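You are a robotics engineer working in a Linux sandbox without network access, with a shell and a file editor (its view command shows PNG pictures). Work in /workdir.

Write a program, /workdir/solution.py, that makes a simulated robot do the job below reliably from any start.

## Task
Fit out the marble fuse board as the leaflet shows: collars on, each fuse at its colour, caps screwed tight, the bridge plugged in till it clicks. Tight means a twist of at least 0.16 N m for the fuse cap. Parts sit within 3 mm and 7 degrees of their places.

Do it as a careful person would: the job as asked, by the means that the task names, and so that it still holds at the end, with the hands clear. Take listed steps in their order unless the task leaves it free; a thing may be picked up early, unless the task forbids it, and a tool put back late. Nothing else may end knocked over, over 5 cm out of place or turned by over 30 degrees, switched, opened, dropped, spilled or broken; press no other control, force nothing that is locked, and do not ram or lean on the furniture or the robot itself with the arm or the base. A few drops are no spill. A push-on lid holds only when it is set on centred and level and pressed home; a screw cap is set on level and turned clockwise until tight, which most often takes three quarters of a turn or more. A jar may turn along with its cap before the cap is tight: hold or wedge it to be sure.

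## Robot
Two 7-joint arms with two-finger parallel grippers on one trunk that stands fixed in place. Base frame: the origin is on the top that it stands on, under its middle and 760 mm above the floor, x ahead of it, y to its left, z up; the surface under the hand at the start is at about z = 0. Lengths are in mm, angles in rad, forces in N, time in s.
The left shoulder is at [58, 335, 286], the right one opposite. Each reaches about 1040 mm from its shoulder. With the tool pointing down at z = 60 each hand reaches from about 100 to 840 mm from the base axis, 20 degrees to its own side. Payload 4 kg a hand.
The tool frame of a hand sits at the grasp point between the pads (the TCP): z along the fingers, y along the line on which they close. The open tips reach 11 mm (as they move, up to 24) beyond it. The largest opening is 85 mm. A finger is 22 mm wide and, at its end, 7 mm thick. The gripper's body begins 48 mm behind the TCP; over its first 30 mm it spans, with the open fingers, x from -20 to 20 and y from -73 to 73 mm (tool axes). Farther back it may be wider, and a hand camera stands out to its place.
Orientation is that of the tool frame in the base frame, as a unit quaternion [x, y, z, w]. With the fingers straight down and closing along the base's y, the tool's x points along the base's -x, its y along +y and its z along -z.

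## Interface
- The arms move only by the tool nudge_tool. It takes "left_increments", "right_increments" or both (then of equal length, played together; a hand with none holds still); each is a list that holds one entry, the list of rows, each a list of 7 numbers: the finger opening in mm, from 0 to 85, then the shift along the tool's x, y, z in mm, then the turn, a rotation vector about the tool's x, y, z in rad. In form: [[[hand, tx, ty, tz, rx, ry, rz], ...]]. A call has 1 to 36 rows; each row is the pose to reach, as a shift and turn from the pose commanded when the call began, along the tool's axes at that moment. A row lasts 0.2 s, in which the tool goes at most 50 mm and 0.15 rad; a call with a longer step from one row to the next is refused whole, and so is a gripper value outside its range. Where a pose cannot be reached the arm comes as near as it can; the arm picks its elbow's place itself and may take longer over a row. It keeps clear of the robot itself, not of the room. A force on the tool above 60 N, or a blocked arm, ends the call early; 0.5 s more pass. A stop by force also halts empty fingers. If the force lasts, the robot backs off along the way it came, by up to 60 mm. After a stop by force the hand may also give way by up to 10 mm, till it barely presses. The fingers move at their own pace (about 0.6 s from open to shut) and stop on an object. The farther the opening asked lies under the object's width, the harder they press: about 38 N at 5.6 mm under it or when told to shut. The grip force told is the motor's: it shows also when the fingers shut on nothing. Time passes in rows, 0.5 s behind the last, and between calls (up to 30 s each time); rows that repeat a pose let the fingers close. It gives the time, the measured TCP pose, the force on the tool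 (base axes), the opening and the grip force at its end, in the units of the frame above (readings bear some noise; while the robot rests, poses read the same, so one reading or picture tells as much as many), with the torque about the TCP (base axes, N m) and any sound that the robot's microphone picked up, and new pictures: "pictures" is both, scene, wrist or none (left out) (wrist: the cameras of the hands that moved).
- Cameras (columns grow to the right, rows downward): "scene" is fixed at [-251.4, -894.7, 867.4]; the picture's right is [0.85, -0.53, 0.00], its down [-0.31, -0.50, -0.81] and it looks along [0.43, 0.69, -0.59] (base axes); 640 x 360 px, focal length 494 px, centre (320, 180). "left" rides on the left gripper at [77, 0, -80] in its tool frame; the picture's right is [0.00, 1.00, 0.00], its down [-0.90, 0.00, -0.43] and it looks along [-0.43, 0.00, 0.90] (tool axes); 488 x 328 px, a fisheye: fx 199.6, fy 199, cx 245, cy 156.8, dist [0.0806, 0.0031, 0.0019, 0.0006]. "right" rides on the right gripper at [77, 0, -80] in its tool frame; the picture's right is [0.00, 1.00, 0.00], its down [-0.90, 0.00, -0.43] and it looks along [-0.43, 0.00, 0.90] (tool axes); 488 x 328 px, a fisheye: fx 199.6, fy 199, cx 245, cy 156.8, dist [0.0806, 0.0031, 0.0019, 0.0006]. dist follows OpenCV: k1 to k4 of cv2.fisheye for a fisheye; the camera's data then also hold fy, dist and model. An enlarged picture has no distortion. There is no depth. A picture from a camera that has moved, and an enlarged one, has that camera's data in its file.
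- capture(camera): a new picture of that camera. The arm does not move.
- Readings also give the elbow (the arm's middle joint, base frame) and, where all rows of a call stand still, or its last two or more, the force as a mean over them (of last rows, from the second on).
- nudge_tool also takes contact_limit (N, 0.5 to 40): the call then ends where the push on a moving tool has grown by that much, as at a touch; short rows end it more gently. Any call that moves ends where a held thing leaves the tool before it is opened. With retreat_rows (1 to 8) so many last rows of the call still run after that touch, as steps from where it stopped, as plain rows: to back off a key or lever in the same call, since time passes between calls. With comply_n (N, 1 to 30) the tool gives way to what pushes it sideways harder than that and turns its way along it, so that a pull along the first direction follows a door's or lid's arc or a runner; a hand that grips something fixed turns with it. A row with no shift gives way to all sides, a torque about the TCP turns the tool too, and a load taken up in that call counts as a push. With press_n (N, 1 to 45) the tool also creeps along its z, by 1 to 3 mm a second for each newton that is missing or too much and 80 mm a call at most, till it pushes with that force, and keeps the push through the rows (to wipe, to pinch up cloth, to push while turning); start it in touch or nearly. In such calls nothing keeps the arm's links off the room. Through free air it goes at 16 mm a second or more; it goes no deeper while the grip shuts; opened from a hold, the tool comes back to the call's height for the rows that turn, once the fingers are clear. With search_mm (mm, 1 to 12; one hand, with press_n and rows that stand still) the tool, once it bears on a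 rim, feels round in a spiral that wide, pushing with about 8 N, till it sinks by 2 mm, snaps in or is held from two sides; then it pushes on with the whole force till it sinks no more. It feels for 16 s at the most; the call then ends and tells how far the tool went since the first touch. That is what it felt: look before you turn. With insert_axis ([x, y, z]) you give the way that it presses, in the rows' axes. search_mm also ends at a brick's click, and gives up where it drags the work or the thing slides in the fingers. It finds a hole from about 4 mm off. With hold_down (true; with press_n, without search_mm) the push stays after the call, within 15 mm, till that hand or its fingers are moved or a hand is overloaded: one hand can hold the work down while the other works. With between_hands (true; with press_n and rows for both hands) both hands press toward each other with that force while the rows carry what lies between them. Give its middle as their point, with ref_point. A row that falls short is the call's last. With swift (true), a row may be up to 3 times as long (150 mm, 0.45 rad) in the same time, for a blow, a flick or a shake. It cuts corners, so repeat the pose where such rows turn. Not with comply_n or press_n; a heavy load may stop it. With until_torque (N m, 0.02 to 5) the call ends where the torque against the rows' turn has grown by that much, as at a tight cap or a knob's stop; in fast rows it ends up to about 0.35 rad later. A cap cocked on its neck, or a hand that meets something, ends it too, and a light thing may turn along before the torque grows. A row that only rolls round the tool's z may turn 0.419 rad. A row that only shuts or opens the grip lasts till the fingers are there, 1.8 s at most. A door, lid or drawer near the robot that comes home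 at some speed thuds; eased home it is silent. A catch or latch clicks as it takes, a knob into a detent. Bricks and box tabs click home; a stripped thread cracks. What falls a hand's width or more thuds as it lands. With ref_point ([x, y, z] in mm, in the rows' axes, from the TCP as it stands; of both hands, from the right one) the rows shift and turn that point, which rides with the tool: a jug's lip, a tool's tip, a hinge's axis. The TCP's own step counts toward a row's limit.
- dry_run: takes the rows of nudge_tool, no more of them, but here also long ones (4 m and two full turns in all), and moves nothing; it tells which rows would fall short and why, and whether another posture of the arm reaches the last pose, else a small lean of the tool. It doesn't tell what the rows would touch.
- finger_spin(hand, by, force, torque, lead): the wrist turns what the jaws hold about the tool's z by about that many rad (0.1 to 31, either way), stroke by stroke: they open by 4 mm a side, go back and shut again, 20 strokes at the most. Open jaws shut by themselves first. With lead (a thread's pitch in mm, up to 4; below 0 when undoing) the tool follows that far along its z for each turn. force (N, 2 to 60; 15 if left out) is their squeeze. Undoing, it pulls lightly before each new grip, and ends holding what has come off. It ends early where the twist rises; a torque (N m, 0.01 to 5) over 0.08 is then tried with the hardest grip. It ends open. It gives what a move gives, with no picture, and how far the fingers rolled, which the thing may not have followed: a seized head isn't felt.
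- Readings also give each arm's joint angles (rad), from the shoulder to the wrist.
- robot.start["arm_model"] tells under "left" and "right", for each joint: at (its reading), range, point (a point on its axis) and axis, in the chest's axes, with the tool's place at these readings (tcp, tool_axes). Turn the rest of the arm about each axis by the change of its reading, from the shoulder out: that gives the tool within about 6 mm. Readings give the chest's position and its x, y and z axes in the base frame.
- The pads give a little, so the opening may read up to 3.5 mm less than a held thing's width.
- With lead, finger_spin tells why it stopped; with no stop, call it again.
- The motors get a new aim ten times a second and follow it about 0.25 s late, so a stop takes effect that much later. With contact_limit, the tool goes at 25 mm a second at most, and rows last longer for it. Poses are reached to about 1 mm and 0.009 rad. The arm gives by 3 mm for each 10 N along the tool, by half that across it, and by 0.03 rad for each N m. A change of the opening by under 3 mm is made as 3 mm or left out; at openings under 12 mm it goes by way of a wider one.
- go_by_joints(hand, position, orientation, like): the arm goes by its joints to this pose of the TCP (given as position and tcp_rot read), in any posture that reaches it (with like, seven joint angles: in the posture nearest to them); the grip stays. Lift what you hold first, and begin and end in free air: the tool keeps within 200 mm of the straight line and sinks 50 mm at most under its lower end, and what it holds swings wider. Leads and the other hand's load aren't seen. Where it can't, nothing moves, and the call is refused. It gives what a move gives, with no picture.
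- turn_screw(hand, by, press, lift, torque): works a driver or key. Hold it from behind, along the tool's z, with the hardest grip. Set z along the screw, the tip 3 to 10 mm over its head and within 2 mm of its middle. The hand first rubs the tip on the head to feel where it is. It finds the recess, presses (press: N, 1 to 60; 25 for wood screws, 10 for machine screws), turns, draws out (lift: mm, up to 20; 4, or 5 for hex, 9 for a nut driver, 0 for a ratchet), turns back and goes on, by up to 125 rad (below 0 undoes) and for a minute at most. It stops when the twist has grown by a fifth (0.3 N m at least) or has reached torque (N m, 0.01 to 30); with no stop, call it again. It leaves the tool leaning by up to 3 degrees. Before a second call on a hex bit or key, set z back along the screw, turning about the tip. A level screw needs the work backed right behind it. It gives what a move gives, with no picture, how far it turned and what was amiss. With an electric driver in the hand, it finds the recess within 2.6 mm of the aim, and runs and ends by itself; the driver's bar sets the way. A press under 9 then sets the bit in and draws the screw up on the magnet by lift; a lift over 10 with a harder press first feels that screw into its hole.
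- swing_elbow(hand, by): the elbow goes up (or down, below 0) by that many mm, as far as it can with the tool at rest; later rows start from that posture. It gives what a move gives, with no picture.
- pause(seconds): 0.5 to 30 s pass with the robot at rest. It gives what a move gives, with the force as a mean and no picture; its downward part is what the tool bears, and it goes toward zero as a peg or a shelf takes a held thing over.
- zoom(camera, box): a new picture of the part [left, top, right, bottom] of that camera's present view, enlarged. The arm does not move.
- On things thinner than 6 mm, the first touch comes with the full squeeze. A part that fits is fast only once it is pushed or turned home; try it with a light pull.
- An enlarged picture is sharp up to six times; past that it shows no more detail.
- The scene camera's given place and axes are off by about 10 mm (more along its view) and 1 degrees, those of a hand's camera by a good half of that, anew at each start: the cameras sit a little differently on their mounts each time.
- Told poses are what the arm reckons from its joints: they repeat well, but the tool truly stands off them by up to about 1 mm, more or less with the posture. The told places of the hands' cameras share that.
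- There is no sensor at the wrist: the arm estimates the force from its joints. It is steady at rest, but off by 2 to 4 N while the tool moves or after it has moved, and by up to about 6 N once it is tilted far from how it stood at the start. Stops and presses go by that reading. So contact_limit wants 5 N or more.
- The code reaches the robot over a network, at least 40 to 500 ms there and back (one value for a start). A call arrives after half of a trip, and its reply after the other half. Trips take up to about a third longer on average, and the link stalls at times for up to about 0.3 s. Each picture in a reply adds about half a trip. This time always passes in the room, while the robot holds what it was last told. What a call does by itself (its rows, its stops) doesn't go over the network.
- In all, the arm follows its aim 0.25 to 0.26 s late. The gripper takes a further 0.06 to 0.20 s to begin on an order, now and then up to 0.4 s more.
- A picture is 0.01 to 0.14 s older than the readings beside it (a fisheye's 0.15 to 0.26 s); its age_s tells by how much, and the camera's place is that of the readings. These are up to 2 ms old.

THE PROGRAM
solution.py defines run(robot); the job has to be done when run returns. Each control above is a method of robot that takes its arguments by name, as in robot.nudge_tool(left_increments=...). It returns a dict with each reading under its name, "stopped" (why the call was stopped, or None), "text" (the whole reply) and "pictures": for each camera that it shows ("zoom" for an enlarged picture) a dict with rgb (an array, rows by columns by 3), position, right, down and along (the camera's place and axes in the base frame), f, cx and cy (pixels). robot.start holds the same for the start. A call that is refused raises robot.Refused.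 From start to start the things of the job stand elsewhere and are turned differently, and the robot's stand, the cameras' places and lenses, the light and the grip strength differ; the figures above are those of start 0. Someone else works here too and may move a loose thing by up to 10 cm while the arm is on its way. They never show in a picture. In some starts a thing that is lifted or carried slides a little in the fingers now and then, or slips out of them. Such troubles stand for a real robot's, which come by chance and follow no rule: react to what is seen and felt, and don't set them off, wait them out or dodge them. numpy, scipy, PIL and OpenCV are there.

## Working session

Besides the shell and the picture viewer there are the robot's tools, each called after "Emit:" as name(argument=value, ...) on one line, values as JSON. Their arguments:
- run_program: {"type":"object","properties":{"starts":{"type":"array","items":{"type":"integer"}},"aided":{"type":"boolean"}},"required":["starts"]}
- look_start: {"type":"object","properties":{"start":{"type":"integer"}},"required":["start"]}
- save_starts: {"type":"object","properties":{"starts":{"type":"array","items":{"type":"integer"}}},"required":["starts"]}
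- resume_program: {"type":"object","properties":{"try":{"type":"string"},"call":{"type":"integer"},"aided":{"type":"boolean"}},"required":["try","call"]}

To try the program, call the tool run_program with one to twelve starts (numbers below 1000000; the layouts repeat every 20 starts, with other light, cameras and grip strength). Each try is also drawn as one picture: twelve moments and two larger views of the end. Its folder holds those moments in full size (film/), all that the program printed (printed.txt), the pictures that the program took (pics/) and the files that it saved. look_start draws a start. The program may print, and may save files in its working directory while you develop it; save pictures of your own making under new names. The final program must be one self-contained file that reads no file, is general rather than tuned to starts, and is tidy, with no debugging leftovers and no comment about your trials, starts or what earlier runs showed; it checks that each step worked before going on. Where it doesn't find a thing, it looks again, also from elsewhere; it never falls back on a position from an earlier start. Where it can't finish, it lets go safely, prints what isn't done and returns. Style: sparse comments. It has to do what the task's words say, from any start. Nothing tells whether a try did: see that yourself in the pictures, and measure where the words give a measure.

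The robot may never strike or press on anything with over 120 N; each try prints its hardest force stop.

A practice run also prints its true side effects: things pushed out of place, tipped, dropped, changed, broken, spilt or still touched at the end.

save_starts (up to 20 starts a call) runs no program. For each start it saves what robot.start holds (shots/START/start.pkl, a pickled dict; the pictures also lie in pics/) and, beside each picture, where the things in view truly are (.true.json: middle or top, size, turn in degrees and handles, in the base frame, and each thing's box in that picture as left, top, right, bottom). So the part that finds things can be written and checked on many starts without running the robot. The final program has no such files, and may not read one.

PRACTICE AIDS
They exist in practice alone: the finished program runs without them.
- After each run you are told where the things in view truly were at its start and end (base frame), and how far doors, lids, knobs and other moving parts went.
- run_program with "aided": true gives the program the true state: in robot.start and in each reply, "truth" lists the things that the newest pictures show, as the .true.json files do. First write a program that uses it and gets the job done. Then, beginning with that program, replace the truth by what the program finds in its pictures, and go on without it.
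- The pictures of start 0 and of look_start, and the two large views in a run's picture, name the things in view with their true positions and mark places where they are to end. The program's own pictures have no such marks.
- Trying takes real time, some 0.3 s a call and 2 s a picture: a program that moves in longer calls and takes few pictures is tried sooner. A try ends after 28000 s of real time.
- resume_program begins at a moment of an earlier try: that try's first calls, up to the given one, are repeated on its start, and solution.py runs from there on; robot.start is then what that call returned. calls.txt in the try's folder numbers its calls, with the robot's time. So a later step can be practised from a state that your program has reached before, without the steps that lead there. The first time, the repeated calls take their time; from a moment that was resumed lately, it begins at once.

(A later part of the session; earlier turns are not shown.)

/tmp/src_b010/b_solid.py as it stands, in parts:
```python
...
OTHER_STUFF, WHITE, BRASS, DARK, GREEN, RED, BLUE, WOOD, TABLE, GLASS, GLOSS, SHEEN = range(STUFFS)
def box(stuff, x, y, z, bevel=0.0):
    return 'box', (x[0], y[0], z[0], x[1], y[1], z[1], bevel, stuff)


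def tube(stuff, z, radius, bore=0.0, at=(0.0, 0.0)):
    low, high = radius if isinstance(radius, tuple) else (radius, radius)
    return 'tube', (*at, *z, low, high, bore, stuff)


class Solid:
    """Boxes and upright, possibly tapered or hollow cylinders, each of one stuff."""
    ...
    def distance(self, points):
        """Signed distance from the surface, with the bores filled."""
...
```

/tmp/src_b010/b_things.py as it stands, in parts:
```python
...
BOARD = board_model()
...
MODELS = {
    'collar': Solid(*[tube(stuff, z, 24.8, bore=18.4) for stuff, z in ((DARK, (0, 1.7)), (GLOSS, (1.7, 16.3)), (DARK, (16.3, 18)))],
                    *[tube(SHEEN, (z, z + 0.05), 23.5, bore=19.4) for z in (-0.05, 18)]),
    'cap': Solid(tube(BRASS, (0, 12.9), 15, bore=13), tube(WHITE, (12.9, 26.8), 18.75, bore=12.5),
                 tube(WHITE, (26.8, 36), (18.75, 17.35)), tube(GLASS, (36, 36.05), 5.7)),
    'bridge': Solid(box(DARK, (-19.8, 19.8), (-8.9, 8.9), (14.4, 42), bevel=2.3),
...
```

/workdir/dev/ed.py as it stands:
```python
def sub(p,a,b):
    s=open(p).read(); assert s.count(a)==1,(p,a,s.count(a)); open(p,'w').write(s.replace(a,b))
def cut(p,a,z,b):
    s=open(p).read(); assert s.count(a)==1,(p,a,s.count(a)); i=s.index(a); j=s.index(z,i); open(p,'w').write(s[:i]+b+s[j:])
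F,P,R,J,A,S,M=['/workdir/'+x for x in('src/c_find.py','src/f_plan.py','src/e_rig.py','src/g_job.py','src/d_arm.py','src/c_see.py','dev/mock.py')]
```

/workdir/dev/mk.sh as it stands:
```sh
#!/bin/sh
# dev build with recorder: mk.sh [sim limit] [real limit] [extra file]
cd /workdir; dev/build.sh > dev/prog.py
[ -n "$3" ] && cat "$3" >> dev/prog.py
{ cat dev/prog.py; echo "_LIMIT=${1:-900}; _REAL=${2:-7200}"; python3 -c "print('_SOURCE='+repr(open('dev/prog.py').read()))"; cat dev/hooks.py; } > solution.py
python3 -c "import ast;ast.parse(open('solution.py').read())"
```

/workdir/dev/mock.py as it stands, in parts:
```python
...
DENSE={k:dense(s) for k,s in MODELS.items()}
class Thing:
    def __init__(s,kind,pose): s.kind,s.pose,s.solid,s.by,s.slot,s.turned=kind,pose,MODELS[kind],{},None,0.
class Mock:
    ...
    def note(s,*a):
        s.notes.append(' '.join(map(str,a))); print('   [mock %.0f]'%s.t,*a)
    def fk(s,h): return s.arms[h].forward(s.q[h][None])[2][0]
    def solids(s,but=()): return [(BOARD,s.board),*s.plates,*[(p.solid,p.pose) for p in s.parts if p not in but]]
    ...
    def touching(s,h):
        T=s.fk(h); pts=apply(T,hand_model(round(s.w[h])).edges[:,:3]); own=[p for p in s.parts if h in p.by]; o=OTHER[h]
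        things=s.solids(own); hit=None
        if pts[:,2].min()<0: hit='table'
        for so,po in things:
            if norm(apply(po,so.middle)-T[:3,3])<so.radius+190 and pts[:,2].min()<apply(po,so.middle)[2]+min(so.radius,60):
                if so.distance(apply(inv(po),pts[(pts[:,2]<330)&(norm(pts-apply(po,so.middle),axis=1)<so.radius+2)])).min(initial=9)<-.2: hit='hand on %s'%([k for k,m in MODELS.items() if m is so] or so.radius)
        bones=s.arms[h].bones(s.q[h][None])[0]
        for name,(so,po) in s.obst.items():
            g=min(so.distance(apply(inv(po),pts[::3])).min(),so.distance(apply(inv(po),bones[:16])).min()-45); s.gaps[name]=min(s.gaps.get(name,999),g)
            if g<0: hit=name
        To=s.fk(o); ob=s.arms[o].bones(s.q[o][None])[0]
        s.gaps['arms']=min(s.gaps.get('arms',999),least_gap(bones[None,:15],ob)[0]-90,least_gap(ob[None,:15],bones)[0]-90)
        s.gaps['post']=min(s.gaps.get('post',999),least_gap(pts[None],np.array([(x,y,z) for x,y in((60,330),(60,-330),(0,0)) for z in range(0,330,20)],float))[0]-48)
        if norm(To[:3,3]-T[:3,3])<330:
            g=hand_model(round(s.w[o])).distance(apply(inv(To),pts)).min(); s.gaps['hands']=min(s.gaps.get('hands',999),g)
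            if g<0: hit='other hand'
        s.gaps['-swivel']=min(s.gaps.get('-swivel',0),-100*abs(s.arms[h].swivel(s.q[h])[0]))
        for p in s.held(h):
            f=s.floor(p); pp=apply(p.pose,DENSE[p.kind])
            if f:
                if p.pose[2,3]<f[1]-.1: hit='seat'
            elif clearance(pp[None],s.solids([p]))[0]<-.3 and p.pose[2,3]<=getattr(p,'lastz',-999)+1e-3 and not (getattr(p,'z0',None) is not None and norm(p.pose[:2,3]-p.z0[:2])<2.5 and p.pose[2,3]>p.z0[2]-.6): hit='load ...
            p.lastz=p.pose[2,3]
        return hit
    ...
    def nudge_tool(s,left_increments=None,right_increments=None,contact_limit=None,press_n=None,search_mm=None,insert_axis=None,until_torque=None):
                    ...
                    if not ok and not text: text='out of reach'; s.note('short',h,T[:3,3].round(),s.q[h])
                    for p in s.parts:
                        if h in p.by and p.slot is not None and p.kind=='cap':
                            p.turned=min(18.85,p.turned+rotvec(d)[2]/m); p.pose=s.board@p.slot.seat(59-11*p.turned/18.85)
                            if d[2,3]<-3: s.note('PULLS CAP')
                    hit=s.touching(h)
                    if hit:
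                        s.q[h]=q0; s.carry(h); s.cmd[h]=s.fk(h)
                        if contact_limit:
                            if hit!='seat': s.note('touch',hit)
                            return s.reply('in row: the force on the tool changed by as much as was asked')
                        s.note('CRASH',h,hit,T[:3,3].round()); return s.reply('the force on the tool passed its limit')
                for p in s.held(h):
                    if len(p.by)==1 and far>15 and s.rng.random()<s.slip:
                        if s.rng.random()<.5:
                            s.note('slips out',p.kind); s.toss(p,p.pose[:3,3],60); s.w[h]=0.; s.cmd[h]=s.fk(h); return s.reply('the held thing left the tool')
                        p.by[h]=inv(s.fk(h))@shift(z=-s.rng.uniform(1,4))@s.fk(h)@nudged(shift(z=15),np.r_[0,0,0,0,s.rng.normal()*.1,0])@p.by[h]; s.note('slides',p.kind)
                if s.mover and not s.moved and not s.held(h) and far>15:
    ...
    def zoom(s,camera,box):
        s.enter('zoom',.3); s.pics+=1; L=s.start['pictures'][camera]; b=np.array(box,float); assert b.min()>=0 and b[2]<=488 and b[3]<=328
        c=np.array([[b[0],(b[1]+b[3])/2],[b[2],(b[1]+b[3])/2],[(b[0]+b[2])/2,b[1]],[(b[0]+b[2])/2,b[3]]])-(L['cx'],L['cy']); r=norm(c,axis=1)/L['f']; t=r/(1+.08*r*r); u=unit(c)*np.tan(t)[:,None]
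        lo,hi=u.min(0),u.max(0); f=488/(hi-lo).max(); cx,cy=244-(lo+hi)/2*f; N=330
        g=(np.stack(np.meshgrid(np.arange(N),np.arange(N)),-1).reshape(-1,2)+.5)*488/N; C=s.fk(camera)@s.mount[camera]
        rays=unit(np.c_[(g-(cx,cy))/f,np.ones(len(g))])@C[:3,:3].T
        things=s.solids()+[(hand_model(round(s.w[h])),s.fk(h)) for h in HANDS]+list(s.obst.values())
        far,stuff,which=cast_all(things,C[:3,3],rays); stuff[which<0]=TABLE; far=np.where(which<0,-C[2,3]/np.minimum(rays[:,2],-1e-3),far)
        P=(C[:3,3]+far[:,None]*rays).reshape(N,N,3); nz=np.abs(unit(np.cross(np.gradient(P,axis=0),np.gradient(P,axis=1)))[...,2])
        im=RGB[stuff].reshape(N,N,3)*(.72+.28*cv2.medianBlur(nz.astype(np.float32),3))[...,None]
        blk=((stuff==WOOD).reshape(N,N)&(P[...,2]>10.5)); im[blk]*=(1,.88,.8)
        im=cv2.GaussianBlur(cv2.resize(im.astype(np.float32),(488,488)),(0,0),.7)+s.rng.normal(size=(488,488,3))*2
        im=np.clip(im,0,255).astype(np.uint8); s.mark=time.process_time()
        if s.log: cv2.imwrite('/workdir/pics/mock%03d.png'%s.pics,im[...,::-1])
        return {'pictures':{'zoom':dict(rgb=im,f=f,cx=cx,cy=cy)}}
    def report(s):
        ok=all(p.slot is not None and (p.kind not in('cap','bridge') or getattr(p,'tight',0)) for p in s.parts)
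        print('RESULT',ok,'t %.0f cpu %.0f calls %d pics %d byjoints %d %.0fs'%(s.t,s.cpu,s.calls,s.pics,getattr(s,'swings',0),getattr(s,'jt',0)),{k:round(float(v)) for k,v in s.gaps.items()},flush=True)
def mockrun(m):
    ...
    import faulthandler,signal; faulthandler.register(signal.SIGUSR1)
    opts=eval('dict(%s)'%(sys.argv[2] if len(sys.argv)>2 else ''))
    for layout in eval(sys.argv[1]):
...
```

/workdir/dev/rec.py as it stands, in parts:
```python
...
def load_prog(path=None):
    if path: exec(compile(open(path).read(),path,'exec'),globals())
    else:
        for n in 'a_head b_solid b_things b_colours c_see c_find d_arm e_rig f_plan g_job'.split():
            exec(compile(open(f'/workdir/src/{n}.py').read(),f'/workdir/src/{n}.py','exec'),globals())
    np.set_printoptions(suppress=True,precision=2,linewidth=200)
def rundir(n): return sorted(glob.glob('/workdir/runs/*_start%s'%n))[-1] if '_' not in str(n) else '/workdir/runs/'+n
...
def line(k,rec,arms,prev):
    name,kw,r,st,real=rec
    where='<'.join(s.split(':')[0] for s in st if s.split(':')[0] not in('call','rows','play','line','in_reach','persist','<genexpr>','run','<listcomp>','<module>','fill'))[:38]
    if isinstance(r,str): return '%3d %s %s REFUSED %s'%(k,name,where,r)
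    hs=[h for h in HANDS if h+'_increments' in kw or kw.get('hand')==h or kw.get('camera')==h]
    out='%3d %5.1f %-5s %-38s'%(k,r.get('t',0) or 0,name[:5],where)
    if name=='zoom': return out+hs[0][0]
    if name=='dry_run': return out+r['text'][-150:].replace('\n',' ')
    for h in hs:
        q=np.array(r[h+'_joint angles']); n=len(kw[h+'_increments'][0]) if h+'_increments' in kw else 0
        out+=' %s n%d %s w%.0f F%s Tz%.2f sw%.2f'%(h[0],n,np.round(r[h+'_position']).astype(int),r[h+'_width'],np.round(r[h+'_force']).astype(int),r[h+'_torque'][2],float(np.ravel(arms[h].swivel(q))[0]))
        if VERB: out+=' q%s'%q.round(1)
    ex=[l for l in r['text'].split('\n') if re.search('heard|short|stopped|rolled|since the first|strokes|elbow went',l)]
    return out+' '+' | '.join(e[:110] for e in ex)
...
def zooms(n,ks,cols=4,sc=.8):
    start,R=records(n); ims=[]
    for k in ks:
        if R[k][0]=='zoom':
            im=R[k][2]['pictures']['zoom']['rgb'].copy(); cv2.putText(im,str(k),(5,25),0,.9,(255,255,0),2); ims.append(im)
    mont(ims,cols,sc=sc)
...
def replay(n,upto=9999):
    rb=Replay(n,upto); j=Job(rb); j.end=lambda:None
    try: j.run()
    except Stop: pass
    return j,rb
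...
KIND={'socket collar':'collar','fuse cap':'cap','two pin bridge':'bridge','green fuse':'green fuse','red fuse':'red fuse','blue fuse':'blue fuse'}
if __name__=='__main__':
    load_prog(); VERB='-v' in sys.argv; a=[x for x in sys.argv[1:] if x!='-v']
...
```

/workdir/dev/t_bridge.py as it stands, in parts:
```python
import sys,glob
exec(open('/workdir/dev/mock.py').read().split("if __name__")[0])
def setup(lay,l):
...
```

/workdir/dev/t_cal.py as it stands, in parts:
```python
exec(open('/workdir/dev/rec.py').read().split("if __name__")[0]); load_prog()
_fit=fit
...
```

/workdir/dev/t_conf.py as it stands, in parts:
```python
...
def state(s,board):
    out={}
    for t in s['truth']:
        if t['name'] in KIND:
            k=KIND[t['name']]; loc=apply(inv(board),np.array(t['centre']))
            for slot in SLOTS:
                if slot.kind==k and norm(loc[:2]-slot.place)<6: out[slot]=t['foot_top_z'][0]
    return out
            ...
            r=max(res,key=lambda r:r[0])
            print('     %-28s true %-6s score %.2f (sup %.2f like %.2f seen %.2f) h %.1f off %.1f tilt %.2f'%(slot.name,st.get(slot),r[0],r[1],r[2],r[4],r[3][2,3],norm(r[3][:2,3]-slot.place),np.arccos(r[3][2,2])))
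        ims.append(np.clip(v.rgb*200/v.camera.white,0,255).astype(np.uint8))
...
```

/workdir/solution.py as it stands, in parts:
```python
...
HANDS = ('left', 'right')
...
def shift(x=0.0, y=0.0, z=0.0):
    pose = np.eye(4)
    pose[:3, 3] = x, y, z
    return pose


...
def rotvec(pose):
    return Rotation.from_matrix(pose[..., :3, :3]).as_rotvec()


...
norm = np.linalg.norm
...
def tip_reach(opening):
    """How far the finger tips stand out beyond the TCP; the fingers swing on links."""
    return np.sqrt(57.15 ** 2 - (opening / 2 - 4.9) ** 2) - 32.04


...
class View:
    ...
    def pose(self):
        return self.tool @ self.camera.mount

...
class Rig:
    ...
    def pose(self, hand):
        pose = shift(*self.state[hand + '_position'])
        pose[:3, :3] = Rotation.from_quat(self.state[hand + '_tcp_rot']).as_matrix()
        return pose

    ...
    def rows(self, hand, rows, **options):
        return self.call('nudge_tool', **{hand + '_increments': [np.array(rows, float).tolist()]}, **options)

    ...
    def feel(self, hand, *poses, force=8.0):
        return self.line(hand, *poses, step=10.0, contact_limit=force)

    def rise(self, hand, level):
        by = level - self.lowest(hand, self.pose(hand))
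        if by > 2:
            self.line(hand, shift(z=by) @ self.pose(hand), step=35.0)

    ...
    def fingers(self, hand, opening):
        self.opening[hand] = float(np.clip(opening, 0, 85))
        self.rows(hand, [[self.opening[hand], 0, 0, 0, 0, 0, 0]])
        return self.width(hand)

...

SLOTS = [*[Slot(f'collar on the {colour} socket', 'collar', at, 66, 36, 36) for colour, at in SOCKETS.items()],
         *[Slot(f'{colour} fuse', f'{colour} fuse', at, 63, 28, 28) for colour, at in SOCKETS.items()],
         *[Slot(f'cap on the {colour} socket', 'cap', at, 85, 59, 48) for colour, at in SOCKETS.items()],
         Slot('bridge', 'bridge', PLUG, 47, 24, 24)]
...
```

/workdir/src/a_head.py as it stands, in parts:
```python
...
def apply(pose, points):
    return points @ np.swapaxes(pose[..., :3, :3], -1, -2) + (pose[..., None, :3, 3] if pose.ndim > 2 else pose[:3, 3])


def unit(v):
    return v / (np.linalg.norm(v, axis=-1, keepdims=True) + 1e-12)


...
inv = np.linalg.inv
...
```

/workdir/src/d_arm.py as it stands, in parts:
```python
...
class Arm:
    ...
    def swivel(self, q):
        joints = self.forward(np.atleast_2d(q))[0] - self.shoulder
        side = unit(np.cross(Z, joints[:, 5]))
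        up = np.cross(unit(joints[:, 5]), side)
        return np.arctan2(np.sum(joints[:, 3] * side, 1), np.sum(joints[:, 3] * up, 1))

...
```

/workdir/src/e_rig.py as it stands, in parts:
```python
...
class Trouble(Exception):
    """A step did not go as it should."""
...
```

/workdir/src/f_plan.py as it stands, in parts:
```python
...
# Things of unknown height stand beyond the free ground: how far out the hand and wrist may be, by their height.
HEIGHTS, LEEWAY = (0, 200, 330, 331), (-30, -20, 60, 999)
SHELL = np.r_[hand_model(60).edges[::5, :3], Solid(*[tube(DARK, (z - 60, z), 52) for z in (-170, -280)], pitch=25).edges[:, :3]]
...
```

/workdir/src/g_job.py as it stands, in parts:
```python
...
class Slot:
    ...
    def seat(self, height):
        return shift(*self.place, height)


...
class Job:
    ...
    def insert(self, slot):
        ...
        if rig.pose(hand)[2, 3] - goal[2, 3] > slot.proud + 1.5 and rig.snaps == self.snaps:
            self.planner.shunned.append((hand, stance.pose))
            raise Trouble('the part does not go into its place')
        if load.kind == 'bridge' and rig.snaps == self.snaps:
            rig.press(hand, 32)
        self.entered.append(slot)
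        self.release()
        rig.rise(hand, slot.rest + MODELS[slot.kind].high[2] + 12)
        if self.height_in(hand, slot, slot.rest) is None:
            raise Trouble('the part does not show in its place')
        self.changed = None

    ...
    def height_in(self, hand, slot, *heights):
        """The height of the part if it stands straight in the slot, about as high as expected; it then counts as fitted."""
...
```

```bash
cd /workdir; cat > /tmp/e6.py <<'EOF'
exec(open('/workdir/dev/ed.py').read())
sub(M,"class Thing:","""_r=[unit(np.array(v,float)) for v in {p for b in((1,0,0),(1,1,0),(1,.41,0),(1,1,1)) for p in itertools.permutations(b)}]
SHOWN={MODELS['bridge']:Solid(*[box(DARK,(-17.5-2.3*a,17.5+2.3*a),(-6.6-2.3*b,6.6+2.3*b),(16.7-2.3*c,39.7+2.3*c)) for a,b,c in _r],*[tube(BRASS,(0.3,14.4),2.2,at=(x,0)) for x in(-9.5,9.5)],pitch=9)}
class Thing:""")
sub(M,"things=s.solids()+[(hand_model","things=[(SHOWN.get(a,a),b) for a,b in s.solids()]+[(hand_model")
EOF
python3 /tmp/e6.py; cat > /tmp/conf.py <<'EOF'
exec(open('/workdir/dev/rec.py').read().split("if __name__")[0])
n=sys.argv[1]
src=open(rundir(n)+'/program.py').read()
load_prog(rundir(n)+'/program.py')
fi=Job.fit_in
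def fit_in(s,hand,slot,heights):
    r=fi(s,hand,slot,heights); k=len(heights)-2; sc,p=max(r[:k],key=lambda f:f[0])
    print(n,slot.name[:14].ljust(14),'score %.2f other %.2f'%(sc,max(x for x,_ in r[k:])),'off',(p[:2,3]-slot.place).round(1),'z %.1f'%(p[2,3]-slot.rest),'tilt %.2f'%np.arccos(min(1,p[2,2]))); return r
Job.fit_in=fit_in
j,rb=replay(n)
EOF
grep -c fit_in runs/010_start100/program.py; (for n in 100 101 102 103 104 109; do python3 /tmp/conf.py $n 2>&1 ; done > /tmp/o1.txt &  for n in 107 112 113 115 118 119; do python3 /tmp/conf.py $n 2>&1 ; done > /tmp/o2.txt; wait); cat /tmp/o1.txt /tmp/o2.txt | grep -E "^1.. bridge"; cat /tmp/o1.txt /tmp/o2.txt | grep score | python3 -c "
import sys,re,collections,numpy as np
D=collections.defaultdict(list)
for l in sys.stdin:
    k='fuse' if 'fuse' in l else l.split()[1]; v=[float(x) for x in re.findall(r'-?\d+\.\d*',l)]; D[k].append(v)
np.set_printoptions(precision=2,suppress=True)
for k,v in D.items():
    v=np.array(v); v=np.c_[v[:,0],v[:,0]-v[:,1],np.hypot(v[:,2],v[:,3]),v[:,4:]]
    print(k,len(v)); print(np.percentile(v,[0,5,50,95,100],axis=0))
"
```

```text
3
100 bridge         score 0.88 other 0.88 off [-0.1  0.7] z -1.1 tilt 0.02
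101 bridge         score 0.82 other 0.81 off [-0.9  0.1] z -1.8 tilt 0.00
102 bridge         score 0.64 other 0.65 off [0.4 0.7] z -1.7 tilt 0.02
103 bridge         score 0.86 other 0.76 off [ 0.2 -0.6] z -1.4 tilt 0.01
107 bridge         score 0.87 other 0.88 off [-0.2  0.1] z 0.5 tilt 0.02
112 bridge         score 0.79 other 0.75 off [-0.1  0.3] z -3.6 tilt 0.02
113 bridge         score 0.88 other 0.78 off [-1.3  0.2] z -2.8 tilt 0.00
115 bridge         score 0.86 other 0.86 off [ 0.6 -0.1] z -1.8 tilt 0.00
118 bridge         score 0.87 other 0.87 off [ 0.6 -0.1] z -2.0 tilt 0.00
119 bridge         score 0.84 other 0.84 off [-0.1  0.9] z -1.2 tilt 0.02
collar 39
[[ 0.36 -0.08  0.   -4.1   0.  ]
 [ 0.59 -0.06  0.22 -2.3   0.  ]
 [ 0.81  0.01  0.67 -1.5   0.02]
 [ 0.88  0.23  2.63  1.14  0.07]
 [ 0.88  0.25  8.13 11.1   0.08]]
fuse 36
[[ 0.72 -0.01  0.1  -0.3   0.  ]
 [ 0.74 -0.    0.18 -0.23  0.  ]
 [ 0.78  0.    0.57  0.2   0.01]
 [ 0.8   0.42  0.89  0.62  0.02]
 [ 0.81  0.46  1.22  0.7   0.02]]
cap 108
[[  0.59  -0.01   0.   -11.4    0.  ]
 [  0.67  -0.01   0.1  -11.2    0.  ]
 [  0.74   0.01   0.3   -0.35   0.01]
 [  0.81   0.49   0.69   0.6    0.02]
 [  0.84   0.53   1.71   3.2    0.04]]
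bridge 10
[[ 0.64 -0.01  0.22 -3.6   0.  ]
 [ 0.71 -0.01  0.27 -3.24  0.  ]
 [ 0.86  0.    0.67 -1.75  0.01]
 [ 0.88  0.1   1.13 -0.22  0.02]
 [ 0.88  0.1   1.32  0.5   0.02]]
```

```bash
cd /workdir; cat /tmp/o1.txt /tmp/o2.txt | grep -E "collar" | awk '{print}' | sort -s -k1,1 | head -60
```

```text
100 collar on the  score 0.84 other 0.85 off [ 0.5 -0.2] z -1.1 tilt 0.00
100 collar on the  score 0.85 other 0.84 off [-0.2 -0.9] z -1.1 tilt 0.00
100 collar on the  score 0.85 other 0.85 off [-0.  -1.3] z -0.9 tilt 0.02
101 collar on the  score 0.80 other 0.60 off [ 0.  -0.5] z -2.3 tilt 0.02
101 collar on the  score 0.81 other 0.62 off [-0.4  0.1] z -2.1 tilt 0.03
101 collar on the  score 0.81 other 0.81 off [ 0.2 -0.7] z -1.8 tilt 0.03
102 collar on the  score 0.61 other 0.68 off [ 5.6 -5.9] z 11.1 tilt 0.02
102 collar on the  score 0.36 other 0.44 off [ 0.2 -0. ] z -0.4 tilt 0.02
102 collar on the  score 0.46 other 0.47 off [ 0.  -2.6] z 9.6 tilt 0.03
102 collar on the  score 0.63 other 0.63 off [-2.3 -1.8] z -4.1 tilt 0.04
102 collar on the  score 0.81 other 0.81 off [-0.6  0.1] z -1.0 tilt 0.02
102 collar on the  score 0.82 other 0.81 off [-0.6  0.3] z -1.2 tilt 0.02
103 collar on the  score 0.84 other 0.84 off [-0.8  0.5] z -1.0 tilt 0.01
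103 collar on the  score 0.80 other 0.63 off [0.7 0.5] z -1.4 tilt 0.07
103 collar on the  score 0.82 other 0.59 off [-0.   0.9] z -1.4 tilt 0.07
104 collar on the  score 0.88 other 0.87 off [ 0.1 -0.7] z -1.5 tilt 0.01
104 collar on the  score 0.88 other 0.88 off [-0.5 -0.2] z -1.5 tilt 0.00
104 collar on the  score 0.83 other 0.82 off [0.7 0.2] z -1.5 tilt 0.01
107 collar on the  score 0.84 other 0.84 off [-0.8 -1.4] z -1.3 tilt 0.05
107 collar on the  score 0.88 other 0.88 off [0.  0.5] z -1.4 tilt 0.00
107 collar on the  score 0.83 other 0.87 off [-0.5 -0.2] z -1.6 tilt 0.01
109 collar on the  score 0.65 other 0.46 off [-0. -0.] z 0.2 tilt 0.06
109 collar on the  score 0.77 other 0.64 off [-0.6  0.6] z -1.5 tilt 0.02
109 collar on the  score 0.75 other 0.50 off [-0.6 -0.3] z -1.3 tilt 0.07
112 collar on the  score 0.81 other 0.63 off [-0.5 -0.1] z -2.3 tilt 0.01
112 collar on the  score 0.80 other 0.57 off [-0.8 -0.4] z -1.9 tilt 0.08
112 collar on the  score 0.88 other 0.88 off [ 0.6 -0.5] z -1.2 tilt 0.01
113 collar on the  score 0.87 other 0.86 off [-0.4 -0.6] z -1.8 tilt 0.01
113 collar on the  score 0.85 other 0.85 off [-0.4  0.4] z -1.9 tilt 0.01
113 collar on the  score 0.83 other 0.83 off [1.  0.1] z -1.3 tilt 0.01
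115 collar on the  score 0.80 other 0.64 off [-0.3 -0.8] z -2.0 tilt 0.01
115 collar on the  score 0.80 other 0.58 off [-0.6 -0.2] z -1.7 tilt 0.02
115 collar on the  score 0.81 other 0.84 off [-0.4 -0.2] z -1.6 tilt 0.02
118 collar on the  score 0.79 other 0.85 off [-0.2 -0.2] z -2.3 tilt 0.02
118 collar on the  score 0.81 other 0.57 off [-0.4 -0.2] z -2.2 tilt 0.04
118 collar on the  score 0.83 other 0.82 off [0.2 0.1] z -2.2 tilt 0.04
119 collar on the  score 0.86 other 0.85 off [ 0.2 -0.5] z -1.5 tilt 0.01
119 collar on the  score 0.83 other 0.62 off [ 0.3 -0.6] z -1.3 tilt 0.01
119 collar on the  score 0.80 other 0.80 off [ 0.1 -0.5] z -1.3 tilt 0.06
collar on the green socket: the part does not show in its place
collar on the green socket: the fingers did not close on the part
```

```bash
cd /workdir; python3 dev/rec.py 102 0 75 | cut -c1-170 | sed -n 20,76p
```

```text
 19  32.7 nudge travel<begin                           l n13 [347 348 287] w85 F[1 1 0] Tz0.00 sw0.27 r n13 [ 373 -329  300] w85 F[-2  0  0] Tz0.01 sw0.27 
 20  35.9 nudge travel<begin                           l n13 [364 286 292] w85 F[ 1  0 -2] Tz-0.27 sw0.20 r n13 [ 374 -330  299] w85 F[-2  1  0] Tz0.10 sw0.27 
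 21  38.9 nudge travel<begin                           l n12 [374 230 299] w85 F[ 1  0 -1] Tz-0.12 sw0.09 r n12 [ 375 -330  299] w85 F[-3  0  0] Tz-0.05 sw0.27 
 22   0.0 zoom  look<look<take_stock<begin            l
 23   0.0 zoom  look<look<examine<take_stock<begin    l
 24   0.0 zoom  look<look<examine<take_stock<begin    l
 25   0.0 zoom  look<look<examine<take_stock<begin    l
 26   0.0 zoom  look<look<examine<take_stock<begin    l
 27   0.0 zoom  look<look<examine<take_stock<begin    l
 28   0.0 zoom  look<look<examine<take_stock<begin    l
 29   0.0 zoom  look<look<examine<take_stock<begin    l
 30   0.0 zoom  look<look<examine<take_stock<begin    l
 31   0.0 zoom  look<look<examine<take_stock<begin    l
 32   0.0 zoom  look<look<examine<take_stock<begin    l
 33   0.0 zoom  look<look<examine<take_stock<begin    l
 34   0.0 zoom  look<look<examine<take_stock<begin    l
 35   0.0 zoom  look<look<examine<take_stock<begin    l
 36   0.0 zoom  look<look<take_stock<begin            r
 37   0.0 zoom  look<look<examine<take_stock<begin    r
 38   0.0 zoom  look<look<examine<take_stock<begin    r
 39   0.0 zoom  look<look<examine<take_stock<begin    r
 40   0.0 zoom  look<look<examine<take_stock<begin    r
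 41   0.0 zoom  look<look<examine<take_stock<begin    r
 42  69.2 nudge travel<park<go<fetch                   r n5 [ 330 -409  279] w85 F[-1  2 -1] Tz0.10 sw0.05 
 43  72.0 nudge travel<go<fetch                        l n11 [332 301 156] w67 F[ 0 -1 -1] Tz-0.11 sw0.23 
 44  74.9 nudge travel<go<fetch                        l n11 [222 286 103] w67 F[2 0 0] Tz-0.17 sw0.46 
 45   0.0 zoom  look<look<examine<fetch               l
 46  76.6 nudge travel<go<take<fetch                   l n2 [244 292 107] w67 F[ 1 -1 -1] Tz-0.20 sw0.44 
 47   0.0 dry_r reaches<take<fetch                    every row is in reach
 48  77.8 nudge take<fetch                             l n2 [242 293  89] w67 F[1 0 1] Tz-0.14 sw0.45 
 49  80.6 nudge feel<take<fetch                        l n6 [244 293  37] w67 F[1 0 1] Tz-0.18 sw0.45 
 50  82.1 nudge fingers<take<fetch                     l n1 [244 293  38] w49 F[1 0 4] Tz-0.22 sw0.45 
 51  83.3 nudge feel<take<fetch                        l n2 [243 293  49] w49 F[ 0  0 -2] Tz-0.37 sw0.45 
 52  86.2 nudge travel<go<insert                       l n11 [288 -40 115] w49 F[0 1 0] Tz-0.16 sw0.47 
 53   0.0 zoom  look<look<aim<insert                  l
 54   0.0 dry_r reaches<insert                        every row is in reach
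 55  87.7 nudge insert                                 l n2 [302 -29 103] w49 F[ 0 -1  0] Tz-0.13 sw0.40 
 56   0.0 zoom  look<look<aim<insert                  l
 57  90.3 nudge feel<insert                            l n5 [306 -28  77] w49 F[ 2 -2  1] Tz-0.07 sw0.40 stopped in row 5 (left hand): the force on the tool changed by as
 58  91.4 nudge fingers<release<insert                 l n1 [302 -26  77] w59 F[0 0 1] Tz-0.11 sw0.40 
 59  92.4 nudge rise<insert                            l n2 [303 -27  88] w59 F[0 0 0] Tz-0.25 sw0.39 
 60   0.0 zoom  look<look<fit_in<height_in<insert     l
 61  93.7 nudge rise<withdraw                          l n2 [303 -26 109] w59 F[1 0 0] Tz-0.12 sw0.39 
 62  96.8 nudge travel<park<go<inspect                 l n12 [377 214 212] w59 F[ 0 -1  1] Tz-0.13 sw0.74 
 63  99.6 nudge travel<park<go<inspect                 l n11 [330 410 281] w59 F[ 2 -1  0] Tz-0.19 sw1.40 
 64 102.5 nudge travel<go<inspect                      r n11 [285 -35 150] w85 F[-1  0  0] Tz0.02 sw0.07 
 65   0.0 zoom  look<look<fit_in<height_in<inspect    r
 66   0.0 zoom  look<look<fit_in<inspect              r
 67 106.2 nudge travel<park<go<survey<choose<fetch     r n11 [ 330 -411  279] w85 F[-1  1  0] Tz-0.05 sw0.04 
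 68 108.7 swing mind_elbow<travel<go<survey<choose<fet l n0 [330 409 281] w59 F[ 0 -1 -1] Tz-0.16 sw0.44 
 69 111.1 nudge travel<go<survey<choose<fetch          l n8 [324  98 302] w59 F[0 0 0] Tz-0.19 sw0.52 
 70   0.0 zoom  look<look<survey<choose<fetch         l
 71   0.0 zoom  look<look<take_stock<survey<choose<fetl
 72   0.0 zoom  look<look<examine<take_stock<survey<chl
 73   0.0 zoom  look<look<examine<take_stock<survey<chl
 74   0.0 zoom  look<look<examine<take_stock<survey<chl
```

```bash
cd /workdir; python3 - <<'EOF'
exec(open('/workdir/dev/rec.py').read().split("if __name__")[0])
load_prog(); zooms('102',[45,53,56,60,65,70],3,.9)
EOF
python3 dev/rec.py 102 75 110 | cut -c1-170
```

```text
 75   0.0 zoom  look<look<examine<take_stock<survey<chl
 76   0.0 zoom  look<look<examine<take_stock<survey<chl
 77   0.0 zoom  look<look<examine<take_stock<survey<chl
 78   0.0 zoom  look<look<examine<take_stock<survey<chl
 79   0.0 zoom  look<look<examine<take_stock<survey<chl
 80   0.0 zoom  look<look<examine<take_stock<survey<chl
 81   0.0 zoom  look<look<examine<take_stock<survey<chl
 82   0.0 zoom  look<look<examine<take_stock<survey<chl
 83   0.0 zoom  look<look<examine<take_stock<survey<chl
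 84 129.3 nudge travel<go<fetch                        l n11 [224 361 108] w67 F[ 2  0 -1] Tz-0.11 sw0.77 
 85   0.0 zoom  look<look<examine<fetch               l
 86   0.0 dry_r reaches<take<fetch                    every row is in reach
 87 131.3 nudge take<fetch                             l n3 [228 359  60] w67 F[ 1  0 -1] Tz0.04 sw0.77 
 88 133.0 nudge feel<take<fetch                        l n3 [227 359  38] w67 F[2 0 0] Tz-0.11 sw0.76 
 89 134.4 nudge fingers<take<fetch                     l n1 [228 359  38] w0 F[2 0 0] Tz-0.15 sw0.76 
 90 135.8 nudge fingers<take<fetch                     l n1 [228 359  38] w67 F[2 0 0] Tz-0.14 sw0.76 
 91 137.1 nudge rise<withdraw                          l n3 [228 359 109] w67 F[ 1  0 -1] Tz-0.19 sw0.76 
 92 139.6 nudge travel<park<go<inspect                 l n9 [330 410 280] w67 F[ 0  0 -1] Tz-0.18 sw0.39 
 93 142.7 nudge travel<go<inspect                      r n11 [286 -55 149] w85 F[0 0 0] Tz0.06 sw0.31 
 94   0.0 zoom  look<look<fit_in<height_in<inspect    r
 95 146.1 nudge travel<park<go<survey<choose<fetch     r n11 [ 330 -410  281] w85 F[ 0  1 -2] Tz-0.03 sw0.01 
 96 147.4 nudge travel<go<survey<choose<fetch          l n3 [258 436 302] w67 F[ 2 -1 -1] Tz-0.32 sw0.54 
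 97   0.0 zoom  look<look<take_stock<survey<choose<fetl
 98   0.0 zoom  look<look<examine<take_stock<survey<chl
 99   0.0 zoom  look<look<examine<take_stock<survey<chl
100   0.0 zoom  look<look<examine<take_stock<survey<chl
101   0.0 zoom  look<look<examine<take_stock<survey<chl
102   0.0 zoom  look<look<examine<take_stock<survey<chl
103   0.0 zoom  look<look<examine<take_stock<survey<chl
104   0.0 zoom  look<look<examine<take_stock<survey<chl
105   0.0 zoom  look<look<examine<take_stock<survey<chl
106   0.0 zoom  look<look<examine<take_stock<survey<chl
107   0.0 zoom  look<look<examine<take_stock<survey<chl
108   0.0 zoom  look<look<examine<take_stock<survey<chl
109 163.1 nudge travel<go<fetch                        l n10 [210 205 106] w67 F[1 0 0] Tz-0.11 sw0.72 
```

View /workdir/pics/m.png

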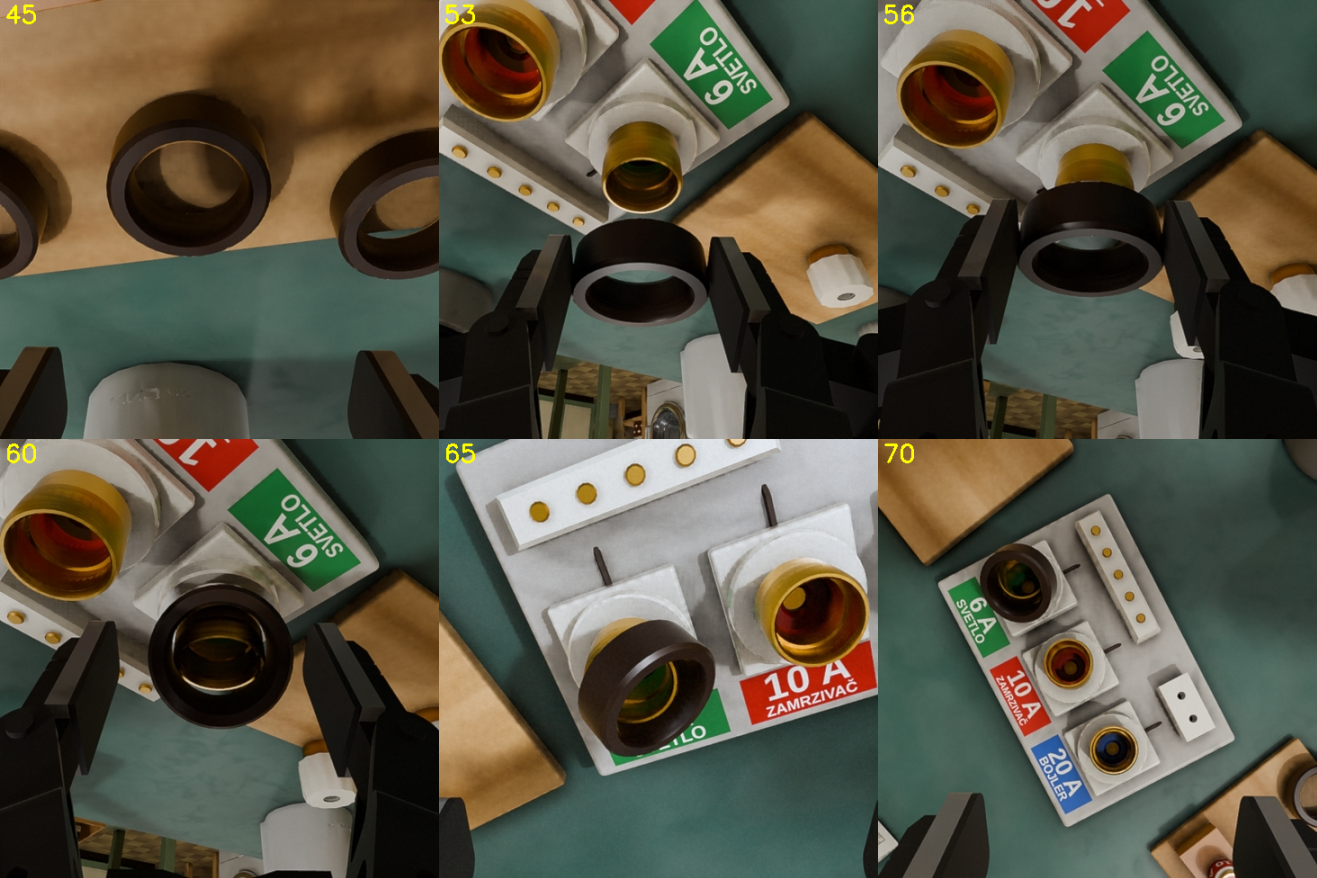

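```bash
cd /workdir; cat > /tmp/e7.py <<'EOF'
exec(open('/workdir/dev/ed.py').read())
sub(J,"""        if self.height_in(hand, slot, slot.rest) is None:
            raise Trouble('the part does not show in its place')
""","""        if slot.kind == 'bridge' and rig.snaps > self.snaps:
            self.scene.fitted[slot] = slot.kind, slot.seat(slot.home)
        elif self.height_in(hand, slot, slot.rest) is None:
            raise Trouble('the part does not show in its place')
""")
sub(M,"""                        if contact_limit:
                            if hit!='seat': s.note('touch',hit)""","""                        if contact_limit:
                            if hit!='seat': s.note('touch',hit,getattr(s,'where',''))""")
sub(M,"hit='hand on %s'%([k for k,m in MODELS.items() if m is so] or so.radius)","hit='hand on %s'%([k for k,m in MODELS.items() if m is so] or ('board' if so is BOARD else 'plate')); L=apply(inv(po),pts); k=so.distance(L).argmin(); s.where=(L[k].round(),apply(inv(T),pts[k]).round(),T[2,:3].round(2))")
EOF
python3 /tmp/e7.py; (timeout 570 python3 -u dev/mock.py "range(0,10)" skip=9 > /tmp/m1.txt 2>&1 & timeout 570 python3 -u dev/mock.py "range(10,20)" skip=9 > /tmp/m2.txt 2>&1; wait); cat /tmp/m1.txt /tmp/m2.txt | cut -c1-250
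```

```text
=== layout 0
   [mock 135] search bridge off 0.6
   [mock 150] touch hand on ['bridge'] (array([ 9., -4., 41.]), array([ 7., -8., 25.]), array([-0.,  0., -1.]))
The fuse board is fitted out.
RESULT True t 167 cpu 23 calls 83 pics 30 byjoints 4 9s {'leaflet': 122, 'mill': 133, 'nut': 99, 'crisper': 153, 'arms': 115, 'post': 91, '-swivel': -89, 'hands': 9}
=== layout 1
   [mock 157] search bridge off 0.2
The fuse board is fitted out.
RESULT True t 174 cpu 24 calls 92 pics 31 byjoints 19 47s {'leaflet': 122, 'mill': 96, 'nut': 85, 'crisper': 138, 'arms': 92, 'post': 120, '-swivel': -95, 'hands': 9}
=== layout 2
   [mock 178] search bridge off 0.8
The fuse board is fitted out.
RESULT True t 192 cpu 27 calls 86 pics 27 byjoints 15 47s {'leaflet': 110, 'mill': 94, 'nut': 83, 'crisper': 153, 'arms': 104, 'post': 106, '-swivel': -94, 'hands': 6}
=== layout 3
   [mock 105] search bridge off 0.9
The fuse board is fitted out.
RESULT True t 124 cpu 18 calls 62 pics 25 byjoints 4 11s {'leaflet': 120, 'mill': 106, 'nut': 133, 'crisper': 140, 'arms': 248, 'post': 139, '-swivel': -66}
=== layout 4
   [mock 149] search bridge off 0.3
The fuse board is fitted out.
RESULT True t 169 cpu 26 calls 75 pics 27 byjoints 0 0s {'leaflet': 70, 'mill': 46, 'nut': 47, 'crisper': 156, 'arms': 59, 'post': 49, '-swivel': -94, 'hands': 9}
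=== layout 5
   [mock 167] search bridge off 0.1
The fuse board is fitted out.
RESULT True t 187 cpu 22 calls 89 pics 29 byjoints 16 46s {'leaflet': 112, 'mill': 98, 'nut': 31, 'crisper': 120, 'arms': 117, 'post': 168, '-swivel': -92, 'hands': 9}
=== layout 6
   [mock 158] search bridge off 1.4
   [mock 171] touch hand on ['bridge'] (array([ 8.,  8., 41.]), array([ 7.,  8., 25.]), array([-0., -0., -1.]))
The fuse board is fitted out.
RESULT True t 186 cpu 23 calls 95 pics 31 byjoints 16 39s {'leaflet': 102, 'mill': 91, 'nut': 97, 'crisper': 152, 'arms': 121, 'post': 130, 'hands': 6, '-swivel': -45}
=== layout 7
   [mock 131] search bridge off 0.7
The fuse board is fitted out.
RESULT True t 148 cpu 21 calls 73 pics 27 byjoints 2 5s {'leaflet': 110, 'mill': 123, 'nut': 104, 'crisper': 152, 'arms': 117, 'post': 99, '-swivel': -108, 'hands': 9}
=== layout 8
   [mock 174] search bridge off 0.7
The fuse board is fitted out.
RESULT True t 189 cpu 21 calls 88 pics 27 byjoints 19 59s {'leaflet': 74, 'mill': 89, 'nut': 77, 'crisper': 143, 'arms': 121, 'post': 128, '-swivel': -114, 'hands': 6}
=== layout 9
   [mock 126] search bridge off 0.5
The fuse board is fitted out.
RESULT True t 141 cpu 22 calls 69 pics 27 byjoints 0 0s {'leaflet': 141, 'mill': 101, 'nut': 93, 'crisper': 128, 'arms': 103, 'post': 140, '-swivel': -56, 'hands': 9}
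=== layout 10
   [mock 167] search bridge off 0.3
   [mock 180] touch hand on ['bridge'] (array([-7.,  8., 41.]), array([-7.,  7., 25.]), array([ 0., -0., -1.]))
The fuse board is fitted out.
RESULT True t 198 cpu 24 calls 96 pics 30 byjoints 18 46s {'leaflet': 77, 'mill': 115, 'nut': 107, 'crisper': 140, 'arms': 102, 'post': 153, '-swivel': -95, 'hands': 8}
=== layout 11
   [mock 128] search bridge off 0.3
   [mock 141] touch hand on ['bridge'] (array([-10.,   4.,  41.]), array([11.,  4., 25.]), array([-0., -0., -1.]))
The fuse board is fitted out.
RESULT True t 155 cpu 22 calls 78 pics 29 byjoints 0 0s {'leaflet': 126, 'mill': 118, 'nut': 88, 'crisper': 130, 'arms': 98, 'post': 121, '-swivel': -90, 'hands': 9}
=== layout 12
   [mock 180] search bridge off 0.3
The fuse board is fitted out.
RESULT True t 200 cpu 20 calls 88 pics 25 byjoints 20 65s {'leaflet': 72, 'mill': 81, 'nut': 3, 'crisper': 117, 'arms': 128, 'post': 77, '-swivel': -72, 'hands': 9}
=== layout 13
   [mock 135] search bridge off 0.5
The fuse board is fitted out.
RESULT True t 155 cpu 22 calls 75 pics 27 byjoints 0 0s {'leaflet': 135, 'mill': 111, 'nut': 47, 'crisper': 148, 'arms': 98, 'post': 106, '-swivel': -89, 'hands': 9}
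=== layout 14
   [mock 132] search bridge off 1.2
   [mock 145] touch hand on ['bridge'] (array([-2., -7., 41.]), array([ 7.,  0., 25.]), array([-0.,  0., -1.]))
The fuse board is fitted out.
RESULT True t 163 cpu 22 calls 80 pics 29 byjoints 0 0s {'leaflet': 95, 'mill': 129, 'nut': 84, 'crisper': 168, 'arms': 123, 'post': 109, '-swivel': -79, 'hands': 6}
=== layout 15
   [mock 101] search bridge off 0.2
The fuse board is fitted out.
RESULT True t 120 cpu 20 calls 60 pics 25 byjoints 0 0s {'leaflet': 131, 'mill': 124, 'nut': 101, 'crisper': 136, 'arms': 278, 'post': 139, '-swivel': -84}
=== layout 16
   [mock 141] search bridge off 0.4
   [mock 156] touch hand on ['bridge'] (array([-9.,  6., 41.]), array([-7.,  8., 25.]), array([ 0., -0., -1.]))
The fuse board is fitted out.
RESULT True t 173 cpu 22 calls 89 pics 29 byjoints 11 24s {'leaflet': 113, 'mill': 113, 'nut': 71, 'crisper': 172, 'arms': 129, 'post': 49, '-swivel': -81, 'hands': 7}
=== layout 17
   [mock 151] search bridge off 0.5
   [mock 164] touch hand on ['bridge'] (array([ 9.,  6., 41.]), array([ 7., -7., 25.]), array([-0.,  0., -1.]))
The fuse board is fitted out.
RESULT True t 182 cpu 25 calls 86 pics 29 byjoints 7 19s {'leaflet': 72, 'mill': 92, 'nut': 81, 'crisper': 141, 'arms': 92, 'post': 76, '-swivel': -66, 'hands': 9}
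=== layout 18
   [mock 121] search bridge off 0.5
   [mock 134] touch hand on ['bridge'] (array([-7., -7., 41.]), array([ 7.,  8., 25.]), array([-0., -0., -1.]))
The fuse board is fitted out.
RESULT True t 151 cpu 18 calls 77 pics 28 byjoints 11 33s {'leaflet': 129, 'mill': 149, 'nut': 157, 'crisper': 152, 'arms': 165, 'post': 134, '-swivel': -97}
=== layout 19
   [mock 128] search bridge off 0.5
The fuse board is fitted out.
RESULT True t 144 cpu 22 calls 71 pics 27 byjoints 0 0s {'leaflet': 85, 'mill': 111, 'nut': 109, 'crisper': 153, 'arms': 94, 'post': 101, '-swivel': -74, 'hands': 9}
```

```bash
cd /workdir; cat > /tmp/dbg2.py <<'EOF'
exec(open('/workdir/dev/mock.py').read().split("if __name__")[0])
import traceback
tc=Mock.touching
seen={}
def touching(s,h):
    before=dict(s.gaps); r=tc(s,h)
    for k,v in s.gaps.items():
        if k in LIM and v<LIM[k] and v<before.get(k,999):
            st='<'.join(f.name for f in traceback.extract_stack()[::-1] if 'src' in f.filename and f.name not in('call','rows','persist','run','<genexpr>'))
            seen[k,st,int(s.t)//5]=(round(float(v)),h,s.fk(h)[:3,3].round(),s.fk(h)[:3,2].round(2),s.q[h].round(1),round(float(s.arms[h].swivel(s.q[h])[0]),2))
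    return r
Mock.touching=touching
LIM=dict(nut=25,post=26,arms=40,crisper=25,mill=25,leaflet=25)
opts=eval('dict(%s)'%(sys.argv[2] if len(sys.argv)>2 else ''))
for layout in eval(sys.argv[1]):
    m=Mock(layout,**opts); seen.clear()
    print('== layout',layout,'nut at',m.obst['nut'][1][:2,3].round()); mockrun(m); m.report()
    for k,v in seen.items(): print('    ',k,v)
EOF
(timeout 570 python3 -u /tmp/dbg2.py "[12]" skip=9 > /tmp/m1.txt 2>&1 & timeout 570 python3 -u /tmp/dbg2.py "[12,14]" stop=3 > /tmp/m2.txt 2>&1; wait); cat /tmp/m1.txt /tmp/m2.txt | cut -c1-280
```

```text
== layout 12 nut at [260. 348.]
   [mock 180] search bridge off 0.3
The fuse board is fitted out.
RESULT True t 200 cpu 20 calls 88 pics 25 byjoints 20 65s {'leaflet': 72, 'mill': 81, 'nut': 3, 'crisper': 117, 'arms': 128, 'post': 77, '-swivel': -72, 'hands': 9}
     ('nut', 'by_joints<travel<pass_over<fill', 24) (3, 'left', array([599., 355., 348.]), array([ 0.72, -0.19, -0.67]), array([-1.1,  0.2, -1. ,  1.9,  2.8, -0.3, -1.5]), 0.28)
== layout 12 nut at [260. 348.]
   [mock 186] touch hand on board (array([ 50., -32.,  35.]), array([-7., 25., 21.]), array([ 0.55,  0.  , -0.83]))
The fuse board is fitted out.
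RESULT False t 243 cpu 20 calls 119 pics 33 byjoints 27 96s {'leaflet': 80, 'mill': 106, 'nut': 23, 'crisper': 49, 'arms': 193, 'post': 24, '-swivel': -106}
     ('nut', 'play<line<feel<take<fetch<fill', 31) (23, 'left', array([215., 313.,  32.]), array([-0.11,  0.55, -0.83]), array([ 0.1,  1. , -0.9,  2.4,  1.1,  1.2,  2.4]), 0.79)
     ('post', 'by_joints<travel<go<insert<fill', 32) (24, 'left', array([166., 268., 109.]), array([-0.32,  0.44, -0.84]), array([-0. ,  0.8, -1.1,  2.3,  0.6,  1.2,  2.5]), 0.74)
== layout 14 nut at [260. 448.]
   [mock 160] touch hand on board (array([ 90., -27.,  35.]), array([ 7., 25., 21.]), array([-0.37, -0.  , -0.93]))
   [mock 164] search collar off 0.6
The fuse board is fitted out.
RESULT False t 173 cpu 21 calls 96 pics 34 byjoints 0 0s {'leaflet': 106, 'mill': 120, 'nut': 33, 'crisper': 39, 'arms': 54, 'post': 42, '-swivel': -80}
```

```bash
cd /workdir; cat > /tmp/e8.py <<'EOF'
exec(open('/workdir/dev/ed.py').read())
sub(P,"HEIGHTS, LEEWAY = (0, 200, 330, 331), (-30, -20, 60, 999)","HEIGHTS, LEEWAY = (0, 200, 330, 375, 376), (-30, -20, 60, 110, 999)")
sub(J,"'collar', at, 66, 36, 36)","'collar', at, 66, 36, 36, 9)")
EOF
python3 /tmp/e8.py
cat > dev/x_torque.py <<'EOF'


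_screw = Job.screw
def _measured(self, slot):
    _screw(self, slot)
    if slot is not SLOTS[8]: return
    rig = self.rig
    hand = min(HANDS, key=lambda hand: norm((rig.pose(hand) - self.scene.board)[:3, 3]))
    def steps(tag, n):
        out = []; T0 = rig.pose(hand)
        for k in range(n):
            rig.rows(hand, [[rig.opening[hand], 0, 0, 0, 0, 0, 0.012 if k else 0]] * 3)
            out.append((round(float(rotvec(inv(T0) @ rig.pose(hand))[2]), 3), rig.state[hand + '_torque'][2]))
        print('MEASURE', tag, out)
    steps('air', 4)
    goal = shift(z=slot.home + 15 + tip_reach(38) - rig.pose(hand)[2, 3]) @ rig.pose(hand)
    rig.feel(hand, goal); rig.fingers(hand, 0)
    steps('cap', 7)
    rig.fingers(hand, 50); rig.rise(hand, 105)
Job.screw = _measured
EOF
(timeout 500 python3 -u /tmp/dbg2.py "[12,5]" skip=9 > /tmp/m1.txt 2>&1 & timeout 500 python3 -u /tmp/dbg2.py "[17]" > /tmp/m2.txt 2>&1; wait); cat /tmp/m1.txt /tmp/m2.txt | cut -c1-280; dev/mk.sh 1300 9000 dev/x_torque.py; wc solution.py
```

```text
== layout 12 nut at [260. 348.]
   [mock 204] search bridge off 0.0
The fuse board is fitted out.
RESULT True t 224 cpu 20 calls 101 pics 25 byjoints 34 104s {'leaflet': 71, 'mill': 81, 'nut': 45, 'crisper': 118, 'arms': 127, 'post': 75, '-swivel': -69, 'hands': 9}
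== layout 5 nut at [310. 448.]
   [mock 188] search bridge off 0.2
The fuse board is fitted out.
RESULT True t 208 cpu 21 calls 96 pics 28 byjoints 26 85s {'leaflet': 111, 'mill': 98, 'nut': 78, 'crisper': 120, 'arms': 116, 'post': 168, '-swivel': -78, 'hands': 9}
== layout 17 nut at [260. 398.]
   [mock 697] search bridge off 0.6
   [mock 710] touch hand on ['bridge'] (array([-11.,   4.,  41.]), array([-11.,  -4.,  25.]), array([ 0.,  0., -1.]))
The fuse board is fitted out.
RESULT True t 728 cpu 39 calls 280 pics 72 byjoints 23 63s {'leaflet': 72, 'mill': 70, 'nut': 28, 'crisper': 48, 'arms': 91, 'post': 52, '-swivel': -103, 'hands': 9}
  1993  24091 200961 solution.py
```

```bash
cd /workdir; rm -rf /tmp/src_b011; cp -r src /tmp/src_b011; nohup nice -n 15 python3 -u /tmp/dbg2.py "[0,1,2,3,4,6,7,8,9,10,11,13,15,16,18,19]" > /tmp/m3.txt 2>&1 &
echo started
```

```text
started
```

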